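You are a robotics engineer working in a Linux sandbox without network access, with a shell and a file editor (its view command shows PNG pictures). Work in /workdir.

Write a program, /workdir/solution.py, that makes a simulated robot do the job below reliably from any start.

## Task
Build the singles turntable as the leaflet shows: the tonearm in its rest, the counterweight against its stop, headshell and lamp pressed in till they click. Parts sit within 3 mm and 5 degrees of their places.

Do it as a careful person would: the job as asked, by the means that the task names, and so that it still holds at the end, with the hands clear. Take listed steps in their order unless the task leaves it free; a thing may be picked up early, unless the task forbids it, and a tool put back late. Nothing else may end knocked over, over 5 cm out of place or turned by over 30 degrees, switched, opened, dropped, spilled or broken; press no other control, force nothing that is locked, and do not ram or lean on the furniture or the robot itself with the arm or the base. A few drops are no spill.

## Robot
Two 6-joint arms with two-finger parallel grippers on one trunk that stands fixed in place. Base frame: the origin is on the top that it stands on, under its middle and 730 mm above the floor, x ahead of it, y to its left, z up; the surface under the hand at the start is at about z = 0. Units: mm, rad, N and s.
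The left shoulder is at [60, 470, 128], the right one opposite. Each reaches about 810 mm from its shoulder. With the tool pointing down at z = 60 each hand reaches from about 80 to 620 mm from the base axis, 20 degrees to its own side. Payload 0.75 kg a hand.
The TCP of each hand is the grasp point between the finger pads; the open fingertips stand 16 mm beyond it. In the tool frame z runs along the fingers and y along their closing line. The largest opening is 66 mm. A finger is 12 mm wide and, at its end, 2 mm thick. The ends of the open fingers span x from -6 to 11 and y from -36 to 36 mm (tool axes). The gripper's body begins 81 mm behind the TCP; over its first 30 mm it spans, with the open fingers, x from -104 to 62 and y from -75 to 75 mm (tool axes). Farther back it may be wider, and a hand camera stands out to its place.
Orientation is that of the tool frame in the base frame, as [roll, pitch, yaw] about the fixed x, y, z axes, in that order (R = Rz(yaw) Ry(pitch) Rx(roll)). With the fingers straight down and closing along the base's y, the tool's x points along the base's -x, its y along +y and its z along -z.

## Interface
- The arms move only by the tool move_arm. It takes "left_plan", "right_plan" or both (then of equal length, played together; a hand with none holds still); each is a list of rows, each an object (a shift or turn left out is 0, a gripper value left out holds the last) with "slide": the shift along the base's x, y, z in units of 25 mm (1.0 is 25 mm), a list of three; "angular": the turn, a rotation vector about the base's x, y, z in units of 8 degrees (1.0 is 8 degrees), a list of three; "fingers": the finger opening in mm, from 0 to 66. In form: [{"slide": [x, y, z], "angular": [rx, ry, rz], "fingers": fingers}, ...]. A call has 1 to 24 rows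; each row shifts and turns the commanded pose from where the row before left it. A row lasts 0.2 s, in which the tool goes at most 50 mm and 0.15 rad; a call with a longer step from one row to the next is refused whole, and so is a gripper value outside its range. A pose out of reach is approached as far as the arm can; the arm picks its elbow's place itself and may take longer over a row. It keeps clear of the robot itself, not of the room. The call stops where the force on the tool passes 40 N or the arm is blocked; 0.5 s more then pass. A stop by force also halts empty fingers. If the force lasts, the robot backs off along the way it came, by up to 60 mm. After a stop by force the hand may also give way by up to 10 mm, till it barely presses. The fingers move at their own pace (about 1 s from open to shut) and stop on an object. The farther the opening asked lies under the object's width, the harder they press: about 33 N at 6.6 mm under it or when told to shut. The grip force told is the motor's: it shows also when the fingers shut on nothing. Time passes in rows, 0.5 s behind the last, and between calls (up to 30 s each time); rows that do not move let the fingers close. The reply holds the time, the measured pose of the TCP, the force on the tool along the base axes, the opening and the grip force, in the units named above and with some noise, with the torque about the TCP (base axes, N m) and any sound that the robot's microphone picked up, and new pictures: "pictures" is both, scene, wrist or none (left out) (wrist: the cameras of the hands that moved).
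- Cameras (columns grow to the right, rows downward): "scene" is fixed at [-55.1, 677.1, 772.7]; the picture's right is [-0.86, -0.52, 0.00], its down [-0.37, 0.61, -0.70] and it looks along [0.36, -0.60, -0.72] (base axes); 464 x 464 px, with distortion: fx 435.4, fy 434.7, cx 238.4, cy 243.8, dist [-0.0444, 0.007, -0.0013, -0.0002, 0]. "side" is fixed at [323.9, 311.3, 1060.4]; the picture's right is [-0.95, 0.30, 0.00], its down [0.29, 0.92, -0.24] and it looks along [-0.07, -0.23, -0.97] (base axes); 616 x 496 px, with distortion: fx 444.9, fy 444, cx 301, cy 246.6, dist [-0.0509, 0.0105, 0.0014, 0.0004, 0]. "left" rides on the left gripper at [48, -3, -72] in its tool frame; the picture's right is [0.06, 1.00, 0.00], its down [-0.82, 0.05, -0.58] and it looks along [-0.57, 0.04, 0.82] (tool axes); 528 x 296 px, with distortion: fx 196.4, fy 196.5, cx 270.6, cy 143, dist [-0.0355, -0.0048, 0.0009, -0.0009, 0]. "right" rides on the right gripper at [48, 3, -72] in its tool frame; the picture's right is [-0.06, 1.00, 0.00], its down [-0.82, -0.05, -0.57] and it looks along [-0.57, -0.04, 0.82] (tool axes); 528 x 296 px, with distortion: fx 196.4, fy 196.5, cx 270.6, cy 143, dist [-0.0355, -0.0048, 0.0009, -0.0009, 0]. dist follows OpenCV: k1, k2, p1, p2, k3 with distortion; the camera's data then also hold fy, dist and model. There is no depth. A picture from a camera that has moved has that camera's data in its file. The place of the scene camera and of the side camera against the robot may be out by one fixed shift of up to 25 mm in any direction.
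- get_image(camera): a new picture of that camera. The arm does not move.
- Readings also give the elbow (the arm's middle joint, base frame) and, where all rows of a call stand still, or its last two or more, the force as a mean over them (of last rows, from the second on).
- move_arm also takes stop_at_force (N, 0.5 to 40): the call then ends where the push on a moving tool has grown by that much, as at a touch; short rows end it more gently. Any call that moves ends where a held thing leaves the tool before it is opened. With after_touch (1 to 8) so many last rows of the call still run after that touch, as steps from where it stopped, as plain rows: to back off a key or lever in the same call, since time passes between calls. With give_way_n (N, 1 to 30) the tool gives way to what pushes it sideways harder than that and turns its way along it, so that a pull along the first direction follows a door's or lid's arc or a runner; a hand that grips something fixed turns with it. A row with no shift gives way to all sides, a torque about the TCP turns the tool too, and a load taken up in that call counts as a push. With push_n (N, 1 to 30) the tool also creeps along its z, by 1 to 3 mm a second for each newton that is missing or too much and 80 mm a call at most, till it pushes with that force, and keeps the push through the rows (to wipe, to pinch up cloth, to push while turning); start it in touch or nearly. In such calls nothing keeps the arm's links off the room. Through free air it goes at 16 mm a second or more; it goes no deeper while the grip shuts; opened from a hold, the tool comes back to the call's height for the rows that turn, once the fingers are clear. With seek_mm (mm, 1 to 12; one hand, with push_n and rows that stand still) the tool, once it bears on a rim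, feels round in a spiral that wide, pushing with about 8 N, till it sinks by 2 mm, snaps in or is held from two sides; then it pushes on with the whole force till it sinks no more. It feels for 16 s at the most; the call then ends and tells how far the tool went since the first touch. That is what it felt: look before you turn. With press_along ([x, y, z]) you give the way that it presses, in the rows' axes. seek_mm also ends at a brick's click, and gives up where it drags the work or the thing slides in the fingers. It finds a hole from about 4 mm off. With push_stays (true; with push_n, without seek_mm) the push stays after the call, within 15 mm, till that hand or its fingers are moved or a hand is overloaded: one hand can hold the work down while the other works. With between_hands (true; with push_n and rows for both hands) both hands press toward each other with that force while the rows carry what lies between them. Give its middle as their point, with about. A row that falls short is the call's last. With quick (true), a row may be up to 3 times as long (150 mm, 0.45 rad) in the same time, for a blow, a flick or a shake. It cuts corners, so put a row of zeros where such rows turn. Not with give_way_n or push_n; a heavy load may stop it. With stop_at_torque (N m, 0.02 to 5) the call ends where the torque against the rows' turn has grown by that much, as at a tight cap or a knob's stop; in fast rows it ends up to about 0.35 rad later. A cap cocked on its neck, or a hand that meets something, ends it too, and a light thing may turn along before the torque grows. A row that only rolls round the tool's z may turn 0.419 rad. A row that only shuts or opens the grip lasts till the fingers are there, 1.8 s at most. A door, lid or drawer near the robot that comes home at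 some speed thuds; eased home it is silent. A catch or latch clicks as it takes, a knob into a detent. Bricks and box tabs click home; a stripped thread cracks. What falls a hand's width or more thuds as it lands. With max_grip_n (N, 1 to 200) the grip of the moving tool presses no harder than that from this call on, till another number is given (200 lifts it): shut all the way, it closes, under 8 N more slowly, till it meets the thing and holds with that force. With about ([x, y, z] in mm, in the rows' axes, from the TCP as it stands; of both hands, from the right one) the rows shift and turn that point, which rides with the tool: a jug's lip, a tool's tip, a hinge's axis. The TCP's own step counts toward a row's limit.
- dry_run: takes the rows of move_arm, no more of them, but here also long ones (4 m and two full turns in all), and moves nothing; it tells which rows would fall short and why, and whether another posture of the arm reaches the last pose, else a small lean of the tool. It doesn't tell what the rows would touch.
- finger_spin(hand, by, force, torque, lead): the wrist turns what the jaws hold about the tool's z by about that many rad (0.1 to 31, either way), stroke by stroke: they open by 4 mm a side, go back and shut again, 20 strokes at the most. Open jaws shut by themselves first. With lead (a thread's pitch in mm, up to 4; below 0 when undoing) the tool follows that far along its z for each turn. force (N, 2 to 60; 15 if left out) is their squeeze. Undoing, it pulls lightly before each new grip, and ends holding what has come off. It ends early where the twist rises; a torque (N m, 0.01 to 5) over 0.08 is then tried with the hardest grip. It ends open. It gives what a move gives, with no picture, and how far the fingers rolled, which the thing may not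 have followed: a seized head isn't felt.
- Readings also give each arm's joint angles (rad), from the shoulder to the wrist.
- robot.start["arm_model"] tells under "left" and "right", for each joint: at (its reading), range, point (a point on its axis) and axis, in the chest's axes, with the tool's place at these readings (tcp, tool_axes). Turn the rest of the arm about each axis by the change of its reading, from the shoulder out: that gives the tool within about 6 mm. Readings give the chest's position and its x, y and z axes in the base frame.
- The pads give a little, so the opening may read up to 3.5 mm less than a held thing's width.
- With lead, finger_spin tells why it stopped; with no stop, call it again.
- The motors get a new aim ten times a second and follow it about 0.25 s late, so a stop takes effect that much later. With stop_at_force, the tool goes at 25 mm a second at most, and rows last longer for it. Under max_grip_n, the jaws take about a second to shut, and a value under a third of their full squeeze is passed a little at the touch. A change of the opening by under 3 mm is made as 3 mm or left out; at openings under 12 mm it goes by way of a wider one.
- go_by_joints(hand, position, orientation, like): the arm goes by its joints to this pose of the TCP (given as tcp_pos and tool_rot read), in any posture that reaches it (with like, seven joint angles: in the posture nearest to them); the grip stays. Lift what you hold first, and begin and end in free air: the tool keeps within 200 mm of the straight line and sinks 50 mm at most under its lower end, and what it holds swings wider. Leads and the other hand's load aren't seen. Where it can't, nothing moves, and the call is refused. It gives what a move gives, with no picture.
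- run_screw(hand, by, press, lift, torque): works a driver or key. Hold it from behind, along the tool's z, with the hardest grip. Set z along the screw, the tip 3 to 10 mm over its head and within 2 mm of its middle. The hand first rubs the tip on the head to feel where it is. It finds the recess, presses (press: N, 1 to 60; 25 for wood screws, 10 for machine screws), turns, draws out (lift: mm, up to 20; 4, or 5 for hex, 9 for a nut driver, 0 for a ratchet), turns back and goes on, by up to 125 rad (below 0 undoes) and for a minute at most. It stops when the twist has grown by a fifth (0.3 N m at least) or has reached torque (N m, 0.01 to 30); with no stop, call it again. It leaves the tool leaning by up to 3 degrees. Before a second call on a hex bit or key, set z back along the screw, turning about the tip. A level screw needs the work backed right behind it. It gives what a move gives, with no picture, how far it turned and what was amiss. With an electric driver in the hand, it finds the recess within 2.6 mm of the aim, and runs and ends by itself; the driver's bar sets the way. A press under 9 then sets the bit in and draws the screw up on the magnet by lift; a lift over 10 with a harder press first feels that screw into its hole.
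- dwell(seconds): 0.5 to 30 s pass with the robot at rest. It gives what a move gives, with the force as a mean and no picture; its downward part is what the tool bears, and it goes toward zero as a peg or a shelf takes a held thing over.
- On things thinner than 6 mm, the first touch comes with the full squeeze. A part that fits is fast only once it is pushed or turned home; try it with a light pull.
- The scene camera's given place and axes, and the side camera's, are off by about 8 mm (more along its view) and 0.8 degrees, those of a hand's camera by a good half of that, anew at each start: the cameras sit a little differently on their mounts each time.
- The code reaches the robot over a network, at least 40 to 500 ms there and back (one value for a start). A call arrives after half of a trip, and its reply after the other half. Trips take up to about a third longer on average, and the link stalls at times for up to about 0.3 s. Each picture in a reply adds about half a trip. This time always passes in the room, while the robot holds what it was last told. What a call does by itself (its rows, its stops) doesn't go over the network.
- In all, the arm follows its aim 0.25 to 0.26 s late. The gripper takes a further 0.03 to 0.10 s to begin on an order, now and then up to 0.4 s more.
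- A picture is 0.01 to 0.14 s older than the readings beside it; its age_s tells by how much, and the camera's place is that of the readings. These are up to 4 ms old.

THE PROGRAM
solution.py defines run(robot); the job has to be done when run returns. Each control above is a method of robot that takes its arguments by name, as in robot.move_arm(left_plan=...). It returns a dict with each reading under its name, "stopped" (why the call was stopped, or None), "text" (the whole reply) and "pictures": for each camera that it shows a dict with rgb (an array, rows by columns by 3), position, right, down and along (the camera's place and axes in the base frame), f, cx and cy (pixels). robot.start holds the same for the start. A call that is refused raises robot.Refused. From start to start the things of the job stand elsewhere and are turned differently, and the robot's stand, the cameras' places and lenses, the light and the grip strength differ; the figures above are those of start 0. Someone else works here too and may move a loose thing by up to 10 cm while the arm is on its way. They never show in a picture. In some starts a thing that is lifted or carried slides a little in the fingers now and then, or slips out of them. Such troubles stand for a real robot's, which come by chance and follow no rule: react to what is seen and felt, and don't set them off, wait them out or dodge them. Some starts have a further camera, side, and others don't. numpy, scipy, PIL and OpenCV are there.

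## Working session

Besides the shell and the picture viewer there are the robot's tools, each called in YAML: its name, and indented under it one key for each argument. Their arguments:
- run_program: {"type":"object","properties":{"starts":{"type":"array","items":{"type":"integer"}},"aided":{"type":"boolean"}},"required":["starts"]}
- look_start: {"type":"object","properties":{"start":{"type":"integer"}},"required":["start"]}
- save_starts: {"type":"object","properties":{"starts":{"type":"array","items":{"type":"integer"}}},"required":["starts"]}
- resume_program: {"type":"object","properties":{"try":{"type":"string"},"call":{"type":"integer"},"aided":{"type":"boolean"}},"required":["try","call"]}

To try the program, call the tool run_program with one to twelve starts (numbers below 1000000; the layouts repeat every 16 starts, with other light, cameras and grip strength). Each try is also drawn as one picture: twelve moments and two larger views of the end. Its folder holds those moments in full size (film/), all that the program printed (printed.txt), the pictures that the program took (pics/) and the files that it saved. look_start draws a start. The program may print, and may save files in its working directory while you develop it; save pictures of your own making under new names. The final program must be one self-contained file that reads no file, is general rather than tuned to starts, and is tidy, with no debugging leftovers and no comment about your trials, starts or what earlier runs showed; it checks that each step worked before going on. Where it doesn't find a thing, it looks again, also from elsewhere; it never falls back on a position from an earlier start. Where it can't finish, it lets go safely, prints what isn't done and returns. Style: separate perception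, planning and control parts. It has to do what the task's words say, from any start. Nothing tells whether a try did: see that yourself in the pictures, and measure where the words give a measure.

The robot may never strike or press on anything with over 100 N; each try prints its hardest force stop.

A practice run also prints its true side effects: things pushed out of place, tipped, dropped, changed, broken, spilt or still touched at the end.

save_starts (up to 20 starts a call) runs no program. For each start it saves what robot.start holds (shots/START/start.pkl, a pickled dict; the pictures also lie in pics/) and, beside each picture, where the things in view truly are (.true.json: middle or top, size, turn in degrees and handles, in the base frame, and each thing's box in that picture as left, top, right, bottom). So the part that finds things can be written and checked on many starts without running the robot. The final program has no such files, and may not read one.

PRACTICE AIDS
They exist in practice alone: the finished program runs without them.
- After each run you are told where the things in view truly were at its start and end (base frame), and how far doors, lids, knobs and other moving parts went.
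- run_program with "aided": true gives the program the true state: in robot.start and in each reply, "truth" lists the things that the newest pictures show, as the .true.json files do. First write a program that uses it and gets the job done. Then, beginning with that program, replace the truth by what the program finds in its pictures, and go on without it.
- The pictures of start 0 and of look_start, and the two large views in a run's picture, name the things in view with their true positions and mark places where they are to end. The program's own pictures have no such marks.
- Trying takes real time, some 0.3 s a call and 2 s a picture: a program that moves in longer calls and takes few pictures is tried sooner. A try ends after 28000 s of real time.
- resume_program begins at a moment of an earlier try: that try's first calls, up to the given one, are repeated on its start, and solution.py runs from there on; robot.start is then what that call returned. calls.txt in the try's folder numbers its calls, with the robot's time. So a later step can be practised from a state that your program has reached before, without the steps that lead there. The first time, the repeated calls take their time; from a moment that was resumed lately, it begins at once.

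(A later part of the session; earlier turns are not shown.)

```bash
cd /workdir && cat src/70_job.py
```

```text
# ======================================================================================
# The job
# ======================================================================================

class Missing(Unable):
    """A thing was not found although the whole work area was searched."""


class Askew(Unable):
    """A part does not lie in the fingers as it was thought to."""


class Scout:
    """Takes the hand cameras to where they are needed, and keeps the estimate true."""

    def __init__(self, motion):
        self.motion, self.arms, self.world = motion, motion.arms, motion.world
        self.support = {}

    def look(self, hand, without=()):
        """Take in a picture from where a hand is, and tell each thing's support in it."""
        self.motion.check_load(hand)
        for name in self.world.children(hand):
            self.world.loosen(name, 0.25)
        self.support = observe(self.world, self.arms.view(hand), without)
        return self.support

    def sweep(self):
        """Pictures of the whole work area from above; one with the fingers half shut shows where each camera sits."""
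        views = []
        for hand, side in (("right", -1), ("left", 1)):
            for y, tilt, opening in ((540, 0, WIDEST), (380, 0, 25), (220, 0, WIDEST), (115, 15, WIDEST)):
                tool = Pose(pointing(-90 * side, tilt), (290, side * y, 260))
                self.motion.travel(hand, self.arms.linkages[hand].solve(tool))
                if abs(self.arms.gap(hand) - opening) > 5:
                    self.arms.fingers(hand, opening)
                views.append(self.arms.view(hand))
                self.world.add_view(views[-1])
        self.world.fit(views, sum(FINGER_NAMES.values(), []), FAR[1:])
        return views

    def survey(self):
        """Find the things from above. Of one that is seen only dimly, the likeliest spot is noted."""
        world, views = self.world, self.sweep()
        for name in ("plinth", "board", "leaflet", "platter", "hub", "adapter", "lamp"):
            if name in world.parent:
                continue
            found = sight(world, name, views, rounds=FAR if name in UPRIGHT else FAR[1:] if name == "platter" else NEAR)
            if found and found[0].sound:
                world.adopt(found[0].world)
                if name == "board":
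                    for part, cradle in CRADLES.items():
                        world.put(part, world.pose("board") @ cradle, TUMBLING, share=0.4)
                    world.fit(views, list(CRADLES))
            elif found:
                self.motion.lost[name] = found[0].world.centre(name)

    def look_at(self, target, distance, without=(), earlier=(), hands=HANDS):
        """A view of a spot, from another side than some earlier views; None where no idle hand gets there."""
        for hand in filter(self.world.children, HANDS):
            self.motion.go_home(hand)
        eyes = [self.world.camera(view).t for view in earlier]
        options = [Planner(self.world, hand).viewpoints(target, self.arms.angles(hand), distance, eyes, without)
                   for hand in hands if not self.world.children(hand)]
        return self._look_from(heapq.merge(*options, key=lambda option: option[0]), without)

    def _look_from(self, viewpoints, without=()):
        for _, hand, angles in itertools.islice(viewpoints, 5):
            with suppress(Blocked):
                self.motion.travel(hand, angles)
                if self.arms.gap(hand) < 45:
                    self.arms.fingers(hand, WIDEST)
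                self.look(hand, without)
                return self.world.views[-1]
        return None

    def look_around(self, target, without=(), distance=70):
        first = self.look_at(target, distance, without)
        second = first and self.look_at(target, distance, without, [first], [first.hand])
        return [view for view in (first, second) if view]

    def look_across(self, name):
        """Have the idle hand look at a held part along the line on which the fingers close, if it gets there."""
        holder = self.world.parent[name]
        hand, target = OTHER[holder], self.motion.pose(name)(PARTS[name].guides).mean(0)
        self.world.loosen(name, 0.6)
        self._look_from(self.motion.planner(hand).viewpoints(target, self.arms.angles(hand), without=[name],
                                                             along=self.motion.tool(holder).R[:, 1]))
        self.motion.go_home(hand)

    def locate(self, name):
        """Find a thing's pose from close by. Where it is not at its last place, search ever further from there."""
        world = self.world
        last = world.centre(name) if name in world.parent else self.motion.lost.get(name, np.array([300, -200, 0]))
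        if self._examine(name, last):
            return
        if not world.children(name):
            world.forget(name)
        spots = sorted(SEARCH_SPOTS, key=lambda spot: np.linalg.norm(spot[:2] - last[:2]))
        for first in range(0, len(spots), 3):
            world.drop_views()
            views = [view for view in (self.look_at(spot, 170, [name]) for spot in spots[first:first + 3]) if view]
            found = views and sight(world, name, views)
            if found and found[0].promising and self._examine(name, found[0].world.centre(name)):
                return
        raise Missing(f"the {name} is nowhere to be seen")

    def _examine(self, name, spot):
        """Look for a thing at a spot and, if it seems to be nearby, there; tell whether it was found."""
        world = self.world
        for _ in range(3):
            world.drop_views()
            views = self.look_around(np.r_[spot[:2], np.clip(spot[2], 10, 110)], [name], 200 if name in UPRIGHT else 70)
            found = views and sight(world, name, views, spot, 140, FAR if name in UPRIGHT else NEAR)
            if not found or not found[0].promising:
                return False
            spot, last = found[0].world.centre(name), spot
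            if np.linalg.norm((spot - last)[:2]) < 30:
                if found[0].sound:
                    world.adopt(found[0].world)
                return found[0].sound
        return False


class Job:
    """The steps of the leaflet, each checked before the next."""

    TRIES = 12
    POKES = (8, 12, 16, 20, 25, 30)

    def __init__(self, robot):
        self.arms = Arms(robot)
        self.world = World(self.arms.linkages, self.arms.mounts)
        self.motion = Motion(self.arms, self.world)
        self.scout = Scout(self.motion)
        self.seated, self.clicked, self.failures = set(), set(), dict.fromkeys(PARTS, 0)

    def holder(self, name):
        return self.world.parent.get(name) if self.world.parent.get(name) in HANDS else None

    def way(self, name):
        return self.world.pose(PARTS[name].mate).R @ PARTS[name].way

    def misfit(self, name):
        return PARTS[name].misfit(self.world.pose(PARTS[name].mate), self.motion.pose(name))

    # ---- taking

    def grasp(self, name, stance):
        """Close in on a part by sight and shut the fingers on it. Returns its pose in the tool's frame."""
        motion, arms, hand, grip = self.motion, self.arms, stance.hand, stance.grip
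        planned = stance.tool
        for standoff in (STANDOFF, 22):
            motion.move(hand, backed(stance.tool, standoff))
            if abs(arms.gap(hand) - stance.opening) > 2:
                arms.fingers(hand, stance.opening)
            support = self.scout.look(hand)[name]
            pose = motion.pose(name) if self.holder(name) else as_it_rests(name, motion.pose(name))
            stance.tool = nearest_tool([pose @ turn_ for turn_ in PARTS[name].alike], grip.held, stance.tool)
            change = np.linalg.norm((planned.step_to(stance.tool) * [1, 1, 1, 30, 30, 30]))
            if support.denies or change > (25 if self.holder(name) else 10):
                raise Unable(f"the {name} is no longer where it was")
        try:
            motion.home_in(hand, stance.tool, stance.tool.R[:, 2], grip.pads, 1.2)
            arms.fingers(hand, 0)
            if not grip.least < arms.gap(hand) < grip.width + 3:
                raise Unable(f"the fingers have not got hold of the {name}")
        except Unable:
            arms.fingers(hand, stance.opening)
            motion.back_off(hand)
            raise
        motion.grips[hand] = grip
        return grip.held.moved((motion.tool(hand).inv(stance.tool(grip.spot)) - grip.spot) * [1, 0, 1])

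    def check_hold(self, name, hand):
        if self.scout.look(hand)[name].denies:
            raise Askew(f"the {name} does not lie in the fingers as it should")

    def take(self, name):
        """Take a part up from where it lies, or draw it off its mate if it is on that askew."""
        engaged = PARTS[name].has_entered(self.misfit(name))
        for rider in self.world.children(name):
            self.seated.discard(rider)
            self.motion.lose(rider)
        stance = choose_grip(self.world, name) or choose_grip(self.world, name, leeway=LEEWAY)
        if not stance:
            raise Unable(f"the {name} lies where no hand can take it")
        held = self.grasp(name, stance)
        self.world.drop_views()
        self.world.hold(name, stance.hand, held)
        self.clicked.discard(name)
        if engaged:
            self.withdraw(name)
        else:
            self.motion.slide(stance.hand, self.motion.tool(stance.hand).moved(45 * Z))
        self.check_hold(name, stance.hand)

    def hand_over(self, name, handover):
        giver, taker = handover.giving.hand, handover.taking.hand
        self.motion.travel(giver, self.world.angles_for(giver, handover.giving.tool))
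        self.world.drop_views()
        self.check_hold(name, giver)
        self.world.doubt(self.world.views[-1], spread(4, 1))
        held = self.grasp(name, handover.taking)
        self.arms.fingers(giver, handover.giving.opening)
        self.world.hold(name, taker, held)
        self.motion.back_off(giver)
        self.check_hold(name, taker)

    def grip(self, name):
        return self.motion.grips[self.holder(name)].holding(self.world.mean[name])

    def make_ready(self, name):
        """Change the hold on a part, in mid-air or by way of the table, till it can be seated. Returns that stance."""
        for changes in range(5):
            hand, grip = self.holder(name), self.grip(name)
            stance = grip.cost < MAKESHIFT and Planner(self.world, hand, leeway=LEEWAY).leaving(name, grip, 35)
            cost = stance.cost - 5 * (1 + changes) if stance else STRANDED
            if cost < HANDING:
                return stance
            relay = Relay(self.world, name, hand, LEEWAY)
            parking = relay.parking(grip, min(cost - PARKING, 16))
            handover = relay.handover(grip, PARKING + parking.cost + 5 * changes if parking else cost)
            if handover:
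                self.hand_over(name, handover)
            elif stance and not parking:
                return stance
            else:
                self.put_down(name, parking)
                self.scout.locate(name)
                self.take(name)
        raise Askew(f"the {name} cannot be seated as it is held")

    # ---- seating

    def present(self, name, stance):
        """Bring a held part, by sight, in line with its seat and just short of its mate."""
        world, motion, part, hand = self.world, self.motion, PARTS[name], stance.hand

        def before(distance):
            stance.tool = nearest_tool(part.seats(world.pose(part.mate)), world.mean[name], stance.tool)
            return stance.tool.moved(-(part.depth + distance) * self.way(name))

        world.drop_views()
        for distance in (18, 9, 9, 9):
            aimed = before(distance)
            motion.move(hand, aimed)
            self.check_hold(name, hand)
            for thing in {"plinth", part.mate} - {"hub"}:
                if self.scout.support[thing].denies:
                    raise Unable(f"the {thing} is not where it was thought to be")
            if distance == 18 and (name == "lamp" or self.failures[name]):
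                self.scout.look_across(name)
            if distance < 18 and np.linalg.norm(aimed.step_to(before(distance)) * [1, 1, 1, 30, 30, 30]) < 2:
                break
        motion.home_in(hand, before(2), self.way(name), world.mean[name](part.guides), 0.7)

    def insert(self, name, stance):
        """Ease a presented part onto its mate and push it home."""
        arms, world, part, hand = self.arms, self.world, PARTS[name], stance.hand
        line, way, clicks = stance.tool, self.way(name), arms.clicks
        arms.press(hand, way, 4, part.depth + 4)
        if not part.has_entered(self.misfit(name)):
            arms.seek(hand, way, 8)
            line = self.motion.tool(hand)
        if not (part.clicks and arms.clicks > clicks):
            self.check_entry(name, hand)
            self.motion.shove(hand, line, way, world.mean[name](part.guides[0]), part.forces)
        if part.clicks and arms.clicks > clicks:
            self.clicked.add(name)
        elif part.clicks and part.button is None:
            self.check_entry(name, hand)
            raise Unable(f"the {name} has not clicked")

    def look_after_touch(self, name, hand):
        """Look at a part and at all that a push on it may have shifted, and tell the part's support."""
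        self.world.loosen("plinth", 0.1)
        if PARTS[name].mate != "plinth":
            self.world.loosen(PARTS[name].mate, 0.7)
        return self.scout.look(hand)[name]

    def check_entry(self, name, hand):
        self.world.loosen(name, 0.3)
        self.look_after_touch(name, hand)
        if not PARTS[name].has_entered(self.misfit(name)):
            raise Unable(f"the {name} has not gone onto its seat")

    def withdraw(self, name):
        """Draw a held part back from its mate, if it is at that."""
        hand, misfit, depth = self.holder(name), self.misfit(name), PARTS[name].depth
        if misfit.aside < 30 and -30 < misfit.short < depth + 10:
            self.motion.slide(hand, self.motion.tool(hand).moved((misfit.short - depth - 14) * self.way(name)), Motion.SLOW)

    def settle(self, name, along=0):
        """From now on, take a part to be on its seat, give or take so many mm along its way."""
        part = PARTS[name]
        pose = self.world.pose(part.mate).inv @ self.motion.pose(name)
        seat = part.nearest_seat(Pose(), pose)
        seat.R = swing(pose.R[:, 2], seat.R[:, 2]) @ pose.R
        self.world.put(name, seat, part.slack(along), part.mate, 0.7)

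    def release(self, name, stance):
        self.settle(name, along=4)
        self.arms.fingers(stance.hand, stance.opening)
        self.world.drop_views()
        self.motion.back_off(stance.hand)
        self.check_seat(name, stance.hand)

    def check_seat(self, name, hand):
        if self.look_after_touch(name, hand).weak:
            raise Unable(f"the {name} does not seem to sit right")

    def poke(self, name):
        """Press a part that has entered its mate home with shut fingertips."""
        world, motion, part = self.world, self.motion, PARTS[name]
        stances = [stance for stance in (Planner(world, hand).poking(name) for hand in HANDS) if stance]
        if not stances:
            raise Unable(f"no hand can press on the {name}")
        stance = min(stances, key=lambda each: each.cost + 2 * (each.hand != world.views[-1].hand))
        hand, way, clicks = stance.hand, self.way(name), self.arms.clicks

        def above(distance):
            return stance.tool.moved(world.pose(name)(part.button) - stance.tool(FINGERTIP) - distance * way)

        motion.move(hand, above(40))
        self.check_seat(name, hand)
        self.arms.fingers(hand, 0)
        motion.slide(hand, above(14))
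        self.check_seat(name, hand)
        motion.home_in(hand, above(3), way, [FINGERTIP], 0.8)
        self.arms.press(hand, way, 3, 6)
        motion.shove(hand, motion.tool(hand), way, FINGERTIP, self.POKES)
        if self.arms.clicks > clicks:
            self.clicked.add(name)
        motion.slide(hand, above(40))
        self.arms.fingers(hand, WIDEST)
        world.loosen(name)
        self.check_seat(name, hand)

    def sits(self, name):
        return self.misfit(name).none and (name in self.clicked or not PARTS[name].clicks)

    def fit(self, name):
        """One try at a step of the leaflet, from wherever the part is."""
        part = PARTS[name]
        for other in PARTS:
            if other != name and self.holder(other):
                self.put_down(other)
        if "plinth" not in self.world.parent or self.failures[name]:
            self.scout.locate("plinth")
        if not self.holder(name):
            self.scout.locate(name)
            if not (self.sits(name) or part.button is not None and part.has_entered(self.misfit(name))):
                self.take(name)
        if self.holder(name):
            stance = self.make_ready(name)
            self.present(name, stance)
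            self.insert(name, stance)
            self.release(name, stance)
        if part.button is not None and not self.sits(name):
            self.poke(name)
        if not self.sits(name):
            raise Unable(f"the {name} does not seem to sit right")
        self.settle(name)

    def put_down(self, name, stance=None):
        """Lay a held part on the table: as planned, else ready to be seated, else just as it hangs from the hand."""
        hand, grip = self.holder(name), self.grip(name)
        planner, hanging = Planner(self.world, hand, leeway=LEEWAY), [-grip.held.R[2]]
        stance = (stance or planner.parking(name, grip, PARTS[name].rests, 16, takers=[hand])
                  or planner.parking(name, grip, hanging, room=90) or planner.parking(name, grip, hanging, room=15))
        if not stance:
            raise Unable(f"there is no room to put the {name} down")
        self.motion.move(hand, stance.tool.moved(25 * Z))
        self.arms.press(hand, -Z, 4, 30)
        pose = self.motion.pose(name)
        self.arms.fingers(hand, stance.opening)
        self.world.put(name, pose, TUMBLING)
        self.motion.back_off(hand)

    def review(self, name):
        """Look at a seated part once more, and open its step again unless it plainly sits."""
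        self.world.drop_views()
        self.world.loosen("plinth", 0.2)
        self.world.loosen(name, 0.7)
        if self.scout.look_at(self.world.centre(name), 70) and (self.scout.support[name].weak or not self.sits(name)):
            self.seated.discard(name)

    # ---- the whole

    def attempt(self, step, *arguments):
        """Do a step, and return the trouble that it ran into, if any."""
        try:
            step(*arguments)
        except Exception as trouble:
            print(f"Trouble: {trouble}.")
            return trouble
        return None

    def recover(self, name, trouble):
        """Clear up after a failed try at a step."""
        self.failures[name] += self.TRIES // 3 if isinstance(trouble, Missing) else 1
        if self.holder(name):
            self.attempt(self.withdraw, name)
        if self.holder(name) and (isinstance(trouble, Askew) or self.failures[name] % 3 == 0):
            self.attempt(self.put_down, name)
        if PARTS[name].mate == "tonearm":
            self.attempt(self.review, "tonearm")

    def open_steps(self):
        return [name for name in PARTS if name not in self.seated]

    def assemble(self):
        """Do the open steps in their order, till none is left or one has failed too often."""
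        while self.open_steps() and self.failures[self.open_steps()[0]] < self.TRIES:
            name = self.open_steps()[0]
            trouble = self.attempt(self.fit, name)
            if trouble:
                self.recover(name, trouble)
            else:
                self.seated.add(name)

    def build(self):
        if not self.world.parent:
            self.attempt(self.scout.survey)
        self.assemble()
        if not self.open_steps():
            for name in list(PARTS)[:0:-1]:
                self.attempt(self.review, name)
            self.assemble()
        for hand in HANDS:
            for name in self.world.children(hand):
                self.attempt(self.put_down, name)
            self.attempt(self.motion.go_home, hand)
        print("Not done: " + ", ".join(self.open_steps()) + "." if self.open_steps() else "The turntable is built.")


def run(robot):
    Job(robot).build()
```

```bash
cd /workdir && cat src/50_plan.py
```

```text
# ======================================================================================
# Planning
# ======================================================================================

class Unable(Exception):
    """A step cannot be done as things stand."""


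class Blocked(Unable):
    """An arm has no clear way to where it is to go."""


STANDOFF = 55
LEEWAY = 1.5        # by how much nearer than at first planned a hand may come to things, if need be
BOTH_WAYS = (0, 180)
MAKESHIFT = 8       # the cost of a grip in which a part cannot be seated


def spins(step):
    return [Pose(turn(Z, angle)) for angle in range(0, 360, step)]


def pointing(compass, tilt):
    """The tool's axes when it points down, leaning by tilt toward a compass direction that its camera faces."""
    return turn(Z, compass) @ turn(Y, 180 - tilt)


def backed(tool, distance):
    return tool @ Pose(t=-distance * Z)


@dataclass(eq=False)
class Grip:
    """A way to hold a part: its pose in the tool's frame, the spot between the pads and its width there."""
    held: Pose
    spot: np.ndarray
    width: float
    cost: float = 0.0

    @property
    def least(self):
        """The least opening that the fingers can read while they hold the part."""
        return max(self.width - 6, 2)

    @property
    def pads(self):
        return self.spot + np.outer((-0.5, 0.5), self.width * Y)

    def holding(self, held):
        return Grip(held, self.spot, self.width, self.cost)


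def grips(middle, across, width, cost=0.0, rolls=(0,), leans=range(0, 360, 10)):
    """The grips from all sides that close along a line through a part, from deep ones to those at the very tips."""
    found = []
    for lean, roll, depth in itertools.product(leans, rolls, (4, 8, 11, 13)):
        R, spot = swing(Y, across) @ turn(Y, lean) @ turn(Z, roll), np.r_[PAD[:2], depth]
        found.append(Grip(Pose(R, middle - R @ spot).inv, spot, width, cost + (depth - 4) ** 2 / 40))
    return found


def makeshifts(middle, across, width, leans=range(0, 360, 20)):
    """Grips that serve only to get a part up from an awkward place."""
    return grips(middle, across, width, MAKESHIFT, BOTH_WAYS, leans)


def in_view(options):
    """The grips of a slim part, dearer the more the hand's own camera would see it end on."""
    for grip in options:
        grip.cost += (max(40 - degrees_between(grip.held.inv(EYE), Z), 0) / 10) ** 2
    return options


@dataclass
class Misfit:
    """How a part lies against its seat: mm across the way that it goes on, mm short along it, and degrees of tilt."""
    aside: float
    short: float
    tilt: float

    @property
    def none(self):
        return self.aside < 2.8 and abs(self.short) < 3 and self.tilt < 4.8


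@dataclass
class Part:
    """What the job needs to know of a part. Its seat, and the way that it goes on, are in its mate's frame."""
    grips: list
    alike: list         # the turns that leave it as it was
    mate: str
    seat: Pose
    way: np.ndarray
    depth: float        # how far before its seat it first meets its mate
    guides: tuple       # the points of it that have to be in line with its mate
    rests: tuple        # the directions in it that may point up when it lies ready to be taken and seated
    forces: tuple = (7,)        # the pushes that the fingers give it in turn, once it has entered
    button: np.ndarray = None   # where shut fingertips can press it home
    play: tuple = (1, 1, 1)     # by how many degrees it may turn on its seat
    clicks: bool = False
    spins: bool = False

    def seats(self, mate):
        return [mate @ self.seat @ turn_ for turn_ in (spins(15) if self.spins else self.alike)]

    def nearest_seat(self, mate, pose):
        return min(self.seats(mate), key=lambda seat: np.linalg.norm(seat.R - pose.R))

    def misfit(self, mate, pose):
        seat, way = self.nearest_seat(mate, pose), mate.R @ self.way
        off = seat(self.guides) - pose(self.guides)
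        return Misfit(np.linalg.norm(off - np.outer(off @ way, way), axis=1).max(), (off @ way).min(),
                      degrees_between(seat.R[:, 2], pose.R[:, 2]))

    def has_entered(self, misfit):
        return misfit.aside < 5 and misfit.short < self.depth - 4 and misfit.tilt < 12

    def slack(self, along):
        """How it may shift on its mate, if by so many mm along its way."""
        return spread(np.maximum(along * np.abs(self.way), 0.6), self.play)


PARTS = {
    "hub": Part(grips(35.5 * Z, Y, 50) + grips(58 * Z, Y, 6.6, 7) + makeshifts(14 * Z, Y, 6.5)
                + makeshifts(35.5 * Z + 17 * Y, Z, 11.7, [0]), spins(15),
                "plinth", Pose(t=BEARING - 22.4 * Z), -Z, 28, (ORIGIN, 30 * Z), (X + Z, Z - X, X, -X)),
    "platter": Part(grips(20 * Z, X + Y, 40.3) + makeshifts(15 * Z, X + Y, 40.3), spins(90),
                    "hub", Pose(t=30.7 * Z), -Z, 36, (10 * Z, 30 * Z), (Z,), play=(1, 1, 15), spins=True),
    "adapter": Part(grips(5.5 * Z, Y, 37) + grips(7.5 * Z, Y, 37, 1.5) + makeshifts(7 * Z + 11 * Y, Z, 14, [0]), spins(15),
                    "platter", Pose(t=26.1 * Z), -Z, 20.8, (ORIGIN, 15 * Z), (Z,)),
    "tonearm": Part(grips(22 * Z, Y, 25.8, 0, BOTH_WAYS) + grips(11 * Z, X, 25.8, 3, BOTH_WAYS)
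                    + grips(TUBE - 26 * X, Y, 8.4, 5, BOTH_WAYS) + makeshifts(TUBE - 26 * X, Z, 8.4)
                    + makeshifts(19 * Z + 4 * Y, Z, 37.7, [0]) + makeshifts(19 * Z - 4 * Y, Z, 37.7, [180]), [Pose()],
                    "plinth", Pose(t=PIVOT + 27.2 * Z), -Z, 20.9, (ORIGIN, TUBE + REST - PIVOT), (Z,), play=(1, 2.5, 1)),
    "weight": Part(grips(ORIGIN, Y, 31.5) + makeshifts(10 * Y, Z, 20.6, [0]),
                   spins(15) + [spin @ Pose(turn(X, 180)) for spin in spins(15)],
                   "tonearm", Pose(turn(Y, 90), TUBE + 30.5 * X), -X, 29.1, (-10 * Z, 10 * Z), (Z, -Z, X, -X), (6,)),
    "headshell": Part(grips(np.array([-28, 0, -3]), Y, 18, 0, BOTH_WAYS) + makeshifts(np.array([-36, 0, -9]), Y, 16.3)
                      + makeshifts(np.array([-28, 0, -5]), Z, 18.9) + makeshifts(np.array([-21.3, 0, 1]), X, 54), [Pose()],
                      "tonearm", Pose(t=TUBE - 121.3 * X), X, 10, (5 * X, -15 * X), (Z,),
                      (8, 12, 15, 18, 21, 25, 30), clicks=True),
    "lamp": Part(in_view([grip for at in (17, 21, 26, 31, 37) for grip in grips(at * Z, Y, 14, abs(at - 26) / 10)])
                 + makeshifts(23.5 * Z, Z, 47, [0]) + makeshifts(5 * Z, Y, 4.6), spins(15),
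                 "plinth", Pose(t=SOCKET + 2.4 * Z), -Z, 10.9, (ORIGIN, 20 * Z), (X, -X),
                 (6, 9, 12), button=47 * Z, clicks=True)}


def as_it_rests(name, pose):
    """A loose part's pose, trued up where it stands or lies about level; a round one gets a level y axis."""
    shape, axis = SHAPES[name], pose.R[:, 2]
    rests = [Z, -Z] + ([unit(axis * [1, 1, 0])] if shape.is_round and abs(axis[2]) < 0.5 else [])
    R = next((swing(axis, rest) for rest in rests if degrees_between(axis, rest) < 6), np.eye(3)) @ pose.R
    if shape.is_round:
        R = swing(Z, R[:, 2]) @ turn(Z, bearing(R[:, 2]) if abs(R[2, 2]) < 0.999 else 0)
    return Pose(R, pose(shape.centre) - R @ shape.centre)


@dataclass
class Stance:
    """A hand at a part, to take it or to leave it."""
    hand: str
    grip: Grip
    tool: Pose
    opening: float
    cost: float


PARKING_SPOTS = sorted((np.array([x, y, 0]) for x in range(130, 480, 45) for y in range(-495, 496, 45)),
                       key=lambda spot: np.hypot(0.5 * (spot[0] - 250), spot[1]))


def home(world, hand):
    """The angles at which an arm waits, out of the other's way."""
    linkage = world.linkages[hand]
    return linkage.solve(Pose(pointing(0, 0), linkage.base.t + [230, 0, 110]))


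class Planner:
    """Finds clear poses and ways for one hand among the things, with the other arm at home or as given."""

    def __init__(self, world, hand, other=None, leeway=0.0):
        self.world, self.hand, self.linkage, self.leeway = world, hand, world.linkages[hand], leeway
        other = other or Posture(home(world, OTHER[hand]), WIDEST)
        tool = world.tool(OTHER[hand], other.angles)
        self.things = world.standing()
        self.things.update({name: (SHAPES[name], tool @ world.mean[name]) for name in world.children(OTHER[hand])})
        self.load = [(SHAPES[name], world.mean[name]) for name in world.children(hand)]
        self.robot = [(MAST, Pose()), (GRIPPER, tool), *finger_parts(tool, other.gap),
                      *arm_parts(world.linkages[OTHER[hand]], other.angles)]

    def clearance(self, angles, opening, load=(), without=(), enough=15.0):
        """How near the arm and its load, a list of (shape, pose in the tool), come to anything."""
        tool = self.world.tool(self.hand, angles)
        foot, upper, fore = arm_parts(self.linkage, angles)
        near = [thing for name, thing in self.things.items() if name not in without] + self.robot + [foot]
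        moving = [(part, 0) for part in finger_parts(tool, opening)] + [((GRIPPER, tool), 5), (fore, 10)]
        moving += [((shape, tool @ held), 0) for shape, held in load]
        least = min([height_over_table(*part) - margin for part, margin in moving]
                    + [enough, gap_between((GRIPPER, tool), upper, enough)])
        for (part, margin), thing in itertools.product(moving, near):
            if least > -3:
                least = min(least, gap_between(part, thing, least + margin) - margin)
        return least

    def reach(self, tool):
        """The angles for a pose of the tool and how awkward they are, or None."""
        angles = self.world.angles_for(self.hand, tool)
        room = self.linkage.room(angles)
        if room < 0.04:
            return None
        stretch = max(1.1 - angles[2] + self.linkage.crank, 0)
        return angles, (max(0.35 - room, 0) / 0.15) ** 2 + (stretch / 0.4) ** 2 + (angles[3] / 1.2) ** 2 + (angles[5] / 4) ** 2

    # ---- stances

    def stance(self, name, grip, poses, away, under=np.inf):
        """The best stance at a part in any of some like poses; away is how the part moves there or from there."""
        options = []
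        for tool in (pose @ grip.held.inv for pose in poses):
            reached = lean_cost(tool) < under and self.reach(tool)
            if reached:
                options.append((lean_cost(tool) + reached[1], tool))
        best = None
        for (cost, tool), (spare, extra) in itertools.product(sorted(options, key=lambda pair: pair[0]), ((18, 0), (9, 1.5))):
            opening = min(grip.width + spare, WIDEST)
            if cost + extra < under:
                cost += extra + self._crowding(name, grip, tool, opening, away)
                if cost < under:
                    best, under = Stance(self.hand, grip, tool, opening, cost), cost
        return best

    def _crowding(self, name, grip, tool, opening, away):
        """The cost of how near the hand comes to other things at a stance, and on its ways there and back."""
        if min(gap_between(part, (SHAPES[name], tool @ grip.held), 4)
               for part in finger_parts(tool, opening) + [(GRIPPER, tool)]) < 2 - self.leeway:
            return np.inf
        checks = [(tool, opening, 0.6), (tool, grip.width, 0.6), (backed(tool, 5), opening, 2),
                  (backed(tool, 20), opening, 3), (backed(tool, STANDOFF), opening, 4),
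                  (tool.moved(away / 3), grip.width, 1.5), (tool.moved(away), grip.width, 3)]
        cost = 0
        for pose, gap, least in checks:
            reached = self.reach(pose)
            clear = self.clearance(reached[0], gap, without=[name], enough=least + 4) if reached else -9
            if clear < least - self.leeway:
                return np.inf
            cost = max(cost, 4 * (1 - (clear - least) / 4) ** 2)
        return cost

    def taking(self, name, grip, under=np.inf):
        pose = as_it_rests(name, self.world.pose(name))
        return self.stance(name, grip, [pose @ turn_ for turn_ in PARTS[name].alike], 45 * Z, under)

    def leaving(self, name, grip, under=np.inf):
        part, mate = PARTS[name], self.world.pose(PARTS[name].mate)
        return self.stance(name, grip, part.seats(mate), -(part.depth + 15) * mate.R @ part.way, under)

    def parking(self, name, grip, ups, under=np.inf, room=30, takers=HANDS):
        """A stance that lays a held part, with one of some directions up, on a free spot within a taker's reach."""
        shape = SHAPES[name]
        spots = [spot for spot in PARKING_SPOTS if np.linalg.norm(spot - self.linkage.base.t) < 680
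                 and any(np.linalg.norm(spot - self.world.linkages[hand].base.t) < 635 for hand in takers)]
        for level in (Pose(swing(up, Z)) for up in ups):
            fingers = finger_parts(level @ grip.held.inv, min(grip.width + 18, WIDEST))
            lift = max(-height_over_table(shape, level), *(2 - height_over_table(*finger) for finger in fingers))
            poses = [spin @ level.moved(lift * Z - level(shape.centre) * [1, 1, 0]) for spin in spins(30)]
            free = (self._free(name, [pose.moved(spot) for pose in poses], room) for spot in spots)
            for placed in itertools.islice(filter(None, free), 12 * (least_lean_cost(grip, poses) < under)):
                stance = self.stance(name, grip, placed, 45 * Z, under)
                if stance:
                    return stance
        return None

    def _free(self, name, poses, room):
        """Those of a part's poses that keep so far away from all else."""
        others = [thing for other, thing in self.things.items() if other != name] + [(MAST, Pose())]
        return [pose for pose in poses if all(gap_between((SHAPES[name], pose), other, room) >= room for other in others)]

    def poking(self, name):
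        """The best stance with the shut fingertips on a part's button, or None."""
        pose, best = self.world.pose(name), None
        for compass, tilt in itertools.product(range(0, 360, 30), (0, 12)):
            R = pointing(compass, tilt)
            tool = Pose(R, pose(PARTS[name].button) - R @ FINGERTIP)
            reached = [self.reach(backed(tool, back)) for back in (0, STANDOFF)]
            if all(reached) and all(self.clearance(each[0], 0, without=[name]) > 5 for each in reached):
                cost = reached[0][1] + tilt / 6
                if not best or cost < best.cost:
                    best = Stance(self.hand, None, tool, 0, cost)
        return best

    # ---- ways

    def route(self, start, goal, opening):
        """The postures to pass from start to goal through free air, as low as is safe."""
        ends = [self.clearance(angles, opening, self.load) for angles in (start, goal)]
        far = bool(np.linalg.norm(self.linkage.pose(start).t - self.linkage.pose(goal).t) > 100)
        best, best_spare = None, -np.inf
        for height in (0, 110, 140, 180, 230, 290, 350)[far:]:
            stops = [start, self._raised(start, height), self._raised(goal, height), goal]
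            way = np.vstack([np.linspace(a, b, 2 + int(self._distance(a, b) / 20)) for a, b in zip(stops, stops[1:])])
            spare = np.inf
            for angles in way:
                wanted = min(15, *(end - 1.5 + 0.2 * self._distance(angles, at) for end, at in zip(ends, (start, goal))))
                spare = min(spare, self.clearance(angles, opening, self.load) - wanted)
                if spare < min(best_spare, 0):
                    break
            if spare >= 0:
                return stops[1:]
            if spare > best_spare:
                best, best_spare = stops[1:], spare
        if best_spare < -8:
            raise Blocked("no clear way for the arm")
        return best

    def _distance(self, a, b):
        return float(np.linalg.norm((a - b) * [450, 450, 400, 200, 200, 110]))

    def _raised(self, angles, height):
        """The posture that has the tool at least this high, drawn toward the shoulder where the arm falls short."""
        tool = self.linkage.pose(angles)
        rise = max(height - tool.t[2], 0)
        for share in (0, 0.3, 0.6, 1):
            inward = unit((self.linkage.base.t - tool.t) * [1, 1, 0]) * share * rise
            raised = self.linkage.solve(tool.moved(rise * Z + inward), angles)
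            if self.linkage.room(raised) > 0:
                return raised
        return angles

    def viewpoints(self, target, start, distance=70, earlier=(), without=(), along=Z):
        """Yield (cost, hand, angles) for views of a point, the best first: about along a line, and unlike earlier ones."""
        queue = []
        for compass, tilt, further in itertools.product(range(0, 360, 30), range(-45, 61, 15), (0, 40)):
            tool = backed(Pose(pointing(compass, tilt), target), distance + further)
            reached = self.reach(tool)
            if reached:
                eye = tool(EYE)
                repeated = sum(max(1 - degrees_between(eye - target, other - target) / 45, 0) for other in earlier)
                cost = reached[1] + self._distance(start, reached[0]) / 200 + 8 * repeated + further / 15
                cost += 8 * (1 - abs(unit(eye - target) @ along)) + (tilt / 45) ** 2
                heapq.heappush(queue, (cost, tuple(reached[0]), tuple(eye)))
        things = [thing for name, thing in self.things.items() if name not in without] + self.robot
        things = [(shape.solids, pose) for shape, pose in things]
        spots = target + 10 * np.array([ORIGIN, X, -X, Y, -Y])
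        while queue:
            cost, angles, eye = heapq.heappop(queue)
            if not eye:
                yield cost, self.hand, np.array(angles)
            elif self.clearance(np.array(angles), WIDEST) >= 15:
                free = cast(things, np.array(eye), unit(spots - eye)).distance > np.linalg.norm(spots - eye, axis=1) - 12
                heapq.heappush(queue, (cost + 10 * (1 - free.mean()), angles, ()))


def lean_cost(tool):
    """A tool works best pointing down."""
    lean = np.degrees(np.arccos(np.clip(-tool.R[2, 2], -1, 1)))
    return (lean / 22) ** 2 + (max(lean - 50, 0) / 8) ** 2 if lean < 80 else np.inf


def least_lean_cost(grip, poses):
    return min(lean_cost(pose @ grip.held.inv) for pose in poses)


def nearest_tool(poses, held, like):
    """The tool's pose for that one of a part's like poses which needs the least turn from an earlier choice."""
    return min((pose @ held.inv for pose in poses), key=lambda tool: np.linalg.norm(tool.R - like.R))


@dataclass
class Handover:
    """The stances of two hands that meet in mid-air, and the cost of that and of seating the part after it."""
    giving: Stance
    taking: Stance
    cost: float


HANDING, PARKING, STRANDED = 12, 18, 50     # the costs of a handover, of a new grip from the table, and of neither


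def seating_grips(world, name):
    """The grips that suit a part's seat, each after the least that it can cost there, the cheapest first."""
    seats = PARTS[name].seats(world.pose(PARTS[name].mate))
    bounds = [(grip.cost + least_lean_cost(grip, seats), grip) for grip in PARTS[name].grips]
    return sorted((pair for pair in bounds if pair[0] < MAKESHIFT), key=lambda pair: pair[0])


class Relay:
    """Plans how a part gets from a giver's grip into one that seats it: by way of the other hand, or of the table."""

    def __init__(self, world, name, giver, leeway=0.0):
        self.world, self.name, self.least, self.onward = world, name, 4 - leeway, {}
        self.giver, self.taker = (Planner(world, hand, leeway=leeway) for hand in (giver, OTHER[giver]))
        part, options = PARTS[name], seating_grips(world, name)
        self.seaters = [planner.hand for planner in (self.giver, self.taker)
                        if any(planner.leaving(name, grip, 12) for _, grip in options[:24])]
        self.detour = np.inf
        if self.seaters == [giver]:
            self.back = Relay(world, name, OTHER[giver])
            self.detour = PARKING + 4 if any(self.back.parking(grip, 12) for _, grip in options[:2]) else np.inf
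            options += [(HANDING + grip.cost - MAKESHIFT, grip) for grip in part.grips if grip.cost >= MAKESHIFT]
        self.options = [(bound, grip, grip.holding(grip.held @ turn_)) for bound, grip in options
                        for turn_ in part.alike[::2 if len(part.alike) > 4 else 1]]
        self.axes = np.array([turned.held.R[2] for _, _, turned in self.options]).reshape(-1, 3)
        self.probes = np.array([turned.held.inv(self._edges(turned.width)) for _, _, turned in self.options])

    def parking(self, grip, under):
        """The giver's stance to lay the part ready for a hand that can seat it, if that costs under so much."""
        return self.giver.parking(self.name, grip, PARTS[self.name].rests, under, takers=self.seaters)

    @staticmethod
    def _edges(width):
        """Points along the edges of the open and the shut fingers."""
        return np.vstack([pose(shape.solids[0].corners[:4] * (1 - share) + shape.solids[0].corners[4:] * share)
                          for opening in (width, width + 12) for shape, pose in finger_parts(Pose(), opening)
                          for share in (0, 0.15, 0.35)])

    def handover(self, grip, under):
        """The best handover from a grip, if it costs under so much."""
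        facing = np.flatnonzero(self.axes @ grip.held.R[2] < 0.25)
        if not len(facing):
            return None
        probes = grip.held(self.probes[facing])
        gaps = np.min([shape.distance(pose.inv(probes.reshape(-1, 3))).reshape(len(facing), -1).min(1)
                       for shape, pose in finger_parts(Pose(), grip.width)], 0)
        best, tries = None, 0
        bounds = np.array([self.options[index][0] for index in facing]) + HANDING + self._tightness(gaps)
        for bound, index in sorted(zip(bounds, facing)):
            if bound >= under or tries > (8 if best else 16):
                break
            least, second, turned = self.options[index]
            cost = HANDING + self._tightness(self._gap(grip, turned))
            if cost + least < under:
                cost += self._onward(second, least)
                meeting = cost < under and self._meeting(grip, turned, under - cost)
                tries += cost < under or second.cost >= MAKESHIFT
                if meeting:
                    best = Handover(*meeting, cost + meeting[0].cost)
                    under = best.cost - 0.5
        return best

    def _tightness(self, gap):
        return np.where(gap < self.least, np.inf, (9 - np.minimum(gap, 9)) ** 2 / 8)

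    def _onward(self, grip, least):
        """The cost of getting the part from one of the taker's grips to its seat."""
        if grip not in self.onward and grip.cost < MAKESHIFT:
            stance = self.taker.leaving(self.name, grip, 20)
            self.onward[grip] = grip.cost + stance.cost if stance else least + self.detour
        elif grip not in self.onward:
            handover = self.back.handover(grip, HANDING + 8)
            self.onward[grip] = least - HANDING + handover.cost if handover else np.inf
        return self.onward[grip]

    def _gap(self, first, second):
        """How near the two hands come to each other, as the one closes in and the other lets go."""
        def hand(grip, spare, back):
            tool = backed(grip.held.inv, back)
            return [(part, 0) for part in finger_parts(tool, min(grip.width + spare, WIDEST))] + [((GRIPPER, tool), 5)]

        if min(gap_between(part, (SHAPES[self.name], Pose()), 4) for part, _ in hand(second, 12, 0)) < 2:
            return 0.0
        least = 9.0
        for one, other in (((0, 0), (12, 0)), ((0, 0), (0, 0)), ((12, 0), (0, 0)), ((0, 0), (12, 15)), ((12, 15), (0, 0))):
            for (a, margin), (b, more) in itertools.product(hand(first, *one), hand(second, *other)):
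                if least > self.least:
                    least = min(least, gap_between(a, b, least + margin + more) - margin - more)
        return least

    def _meeting(self, first, second, under):
        """The stances of the giver and the taker at the handiest place to meet, or None."""
        giver, taker = self.giver, self.taker
        across = unit(first.held.R[2] - second.held.R[2])
        onward = unit(taker.linkage.base.t - giver.linkage.base.t)
        options = []
        for roll, yaw, x, z in itertools.product(range(0, 360, 30), (-25, 0, 25), (250, 340), (200, 280)):
            pose = Pose(turn(Z, yaw) @ turn(onward, roll) @ swing(across, onward), (x, 0, z))
            tools = [pose @ grip.held.inv for grip in (first, second)]
            reached = [max(tool.R[2, 2] for tool in tools) < 0.2 and each.reach(tool)
                       for each, tool in zip((giver, taker), tools)]
            if all(reached):
                options.append((0.3 * (reached[0][1] + reached[1][1]) + (z - 200) / 200, tools, reached[0][0]))
        for cost, tools, angles in sorted(options, key=lambda option: option[0])[:8]:
            near = Planner(self.world, taker.hand, Posture(angles, first.width))
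            ways = [taker.reach(backed(tools[1], back)) for back in (STANDOFF, 22, 0)]
            if (cost < under and all(ways) and giver.reach(backed(tools[0], STANDOFF))
                    and giver.clearance(angles, first.width, [(SHAPES[self.name], first.held)], [self.name]) >= 15
                    and all(near.clearance(way[0], second.width, (), [self.name], 3) >= 2 for way in ways)):
                return [Stance(each.hand, grip, tool, min(grip.width + 12, WIDEST), cost)
                        for each, grip, tool in zip((giver, taker), (first, second), tools)]
        return None


def choose_grip(world, name, leeway=0.0):
    """The best stance to take a part: to seat it with that hand, else with the other, else to lay it ready; or None."""
    part = PARTS[name]
    loose = [as_it_rests(name, world.pose(name)) @ turn_ for turn_ in part.alike]
    seats = part.seats(world.pose(part.mate))
    planners = [Planner(world, hand, leeway=leeway) for hand in HANDS]
    bounds = [(grip.cost + least_lean_cost(grip, loose), least_lean_cost(grip, seats), grip) for grip in part.grips]
    best, under = None, 30.0
    for (first, last, grip), planner in itertools.product(sorted(bounds, key=lambda each: each[0] + each[1]), planners):
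        take = (grip.cost < MAKESHIFT and first + last < under
                and planner.taking(name, grip, under - grip.cost - last))
        leave = take and planner.leaving(name, grip, under - grip.cost - take.cost)
        if leave:
            best, under = take, grip.cost + take.cost + leave.cost - 0.3
    if under < HANDING + 3:
        return best
    relays, found, under = {hand: Relay(world, name, hand, leeway) for hand in HANDS}, 0, under if best else np.inf
    for (first, _, grip), planner in itertools.product(sorted(bounds, key=lambda each: each[0]), planners):
        allowed = min(under - HANDING, 25)
        take = found < 4 and first < allowed and planner.taking(name, grip, allowed - grip.cost)
        if take:
            cost = grip.cost + take.cost
            onward = min(under - cost, STRANDED)
            parked = relays[planner.hand].parking(grip, min(onward - PARKING, 12))
            onward = PARKING + parked.cost if parked else onward
            handover = relays[planner.hand].handover(grip, onward)
            if parked or handover or not best:
                best, under = take, cost + (handover.cost if handover else onward) - 1
                found += under < HANDING + PARKING
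    return best
```

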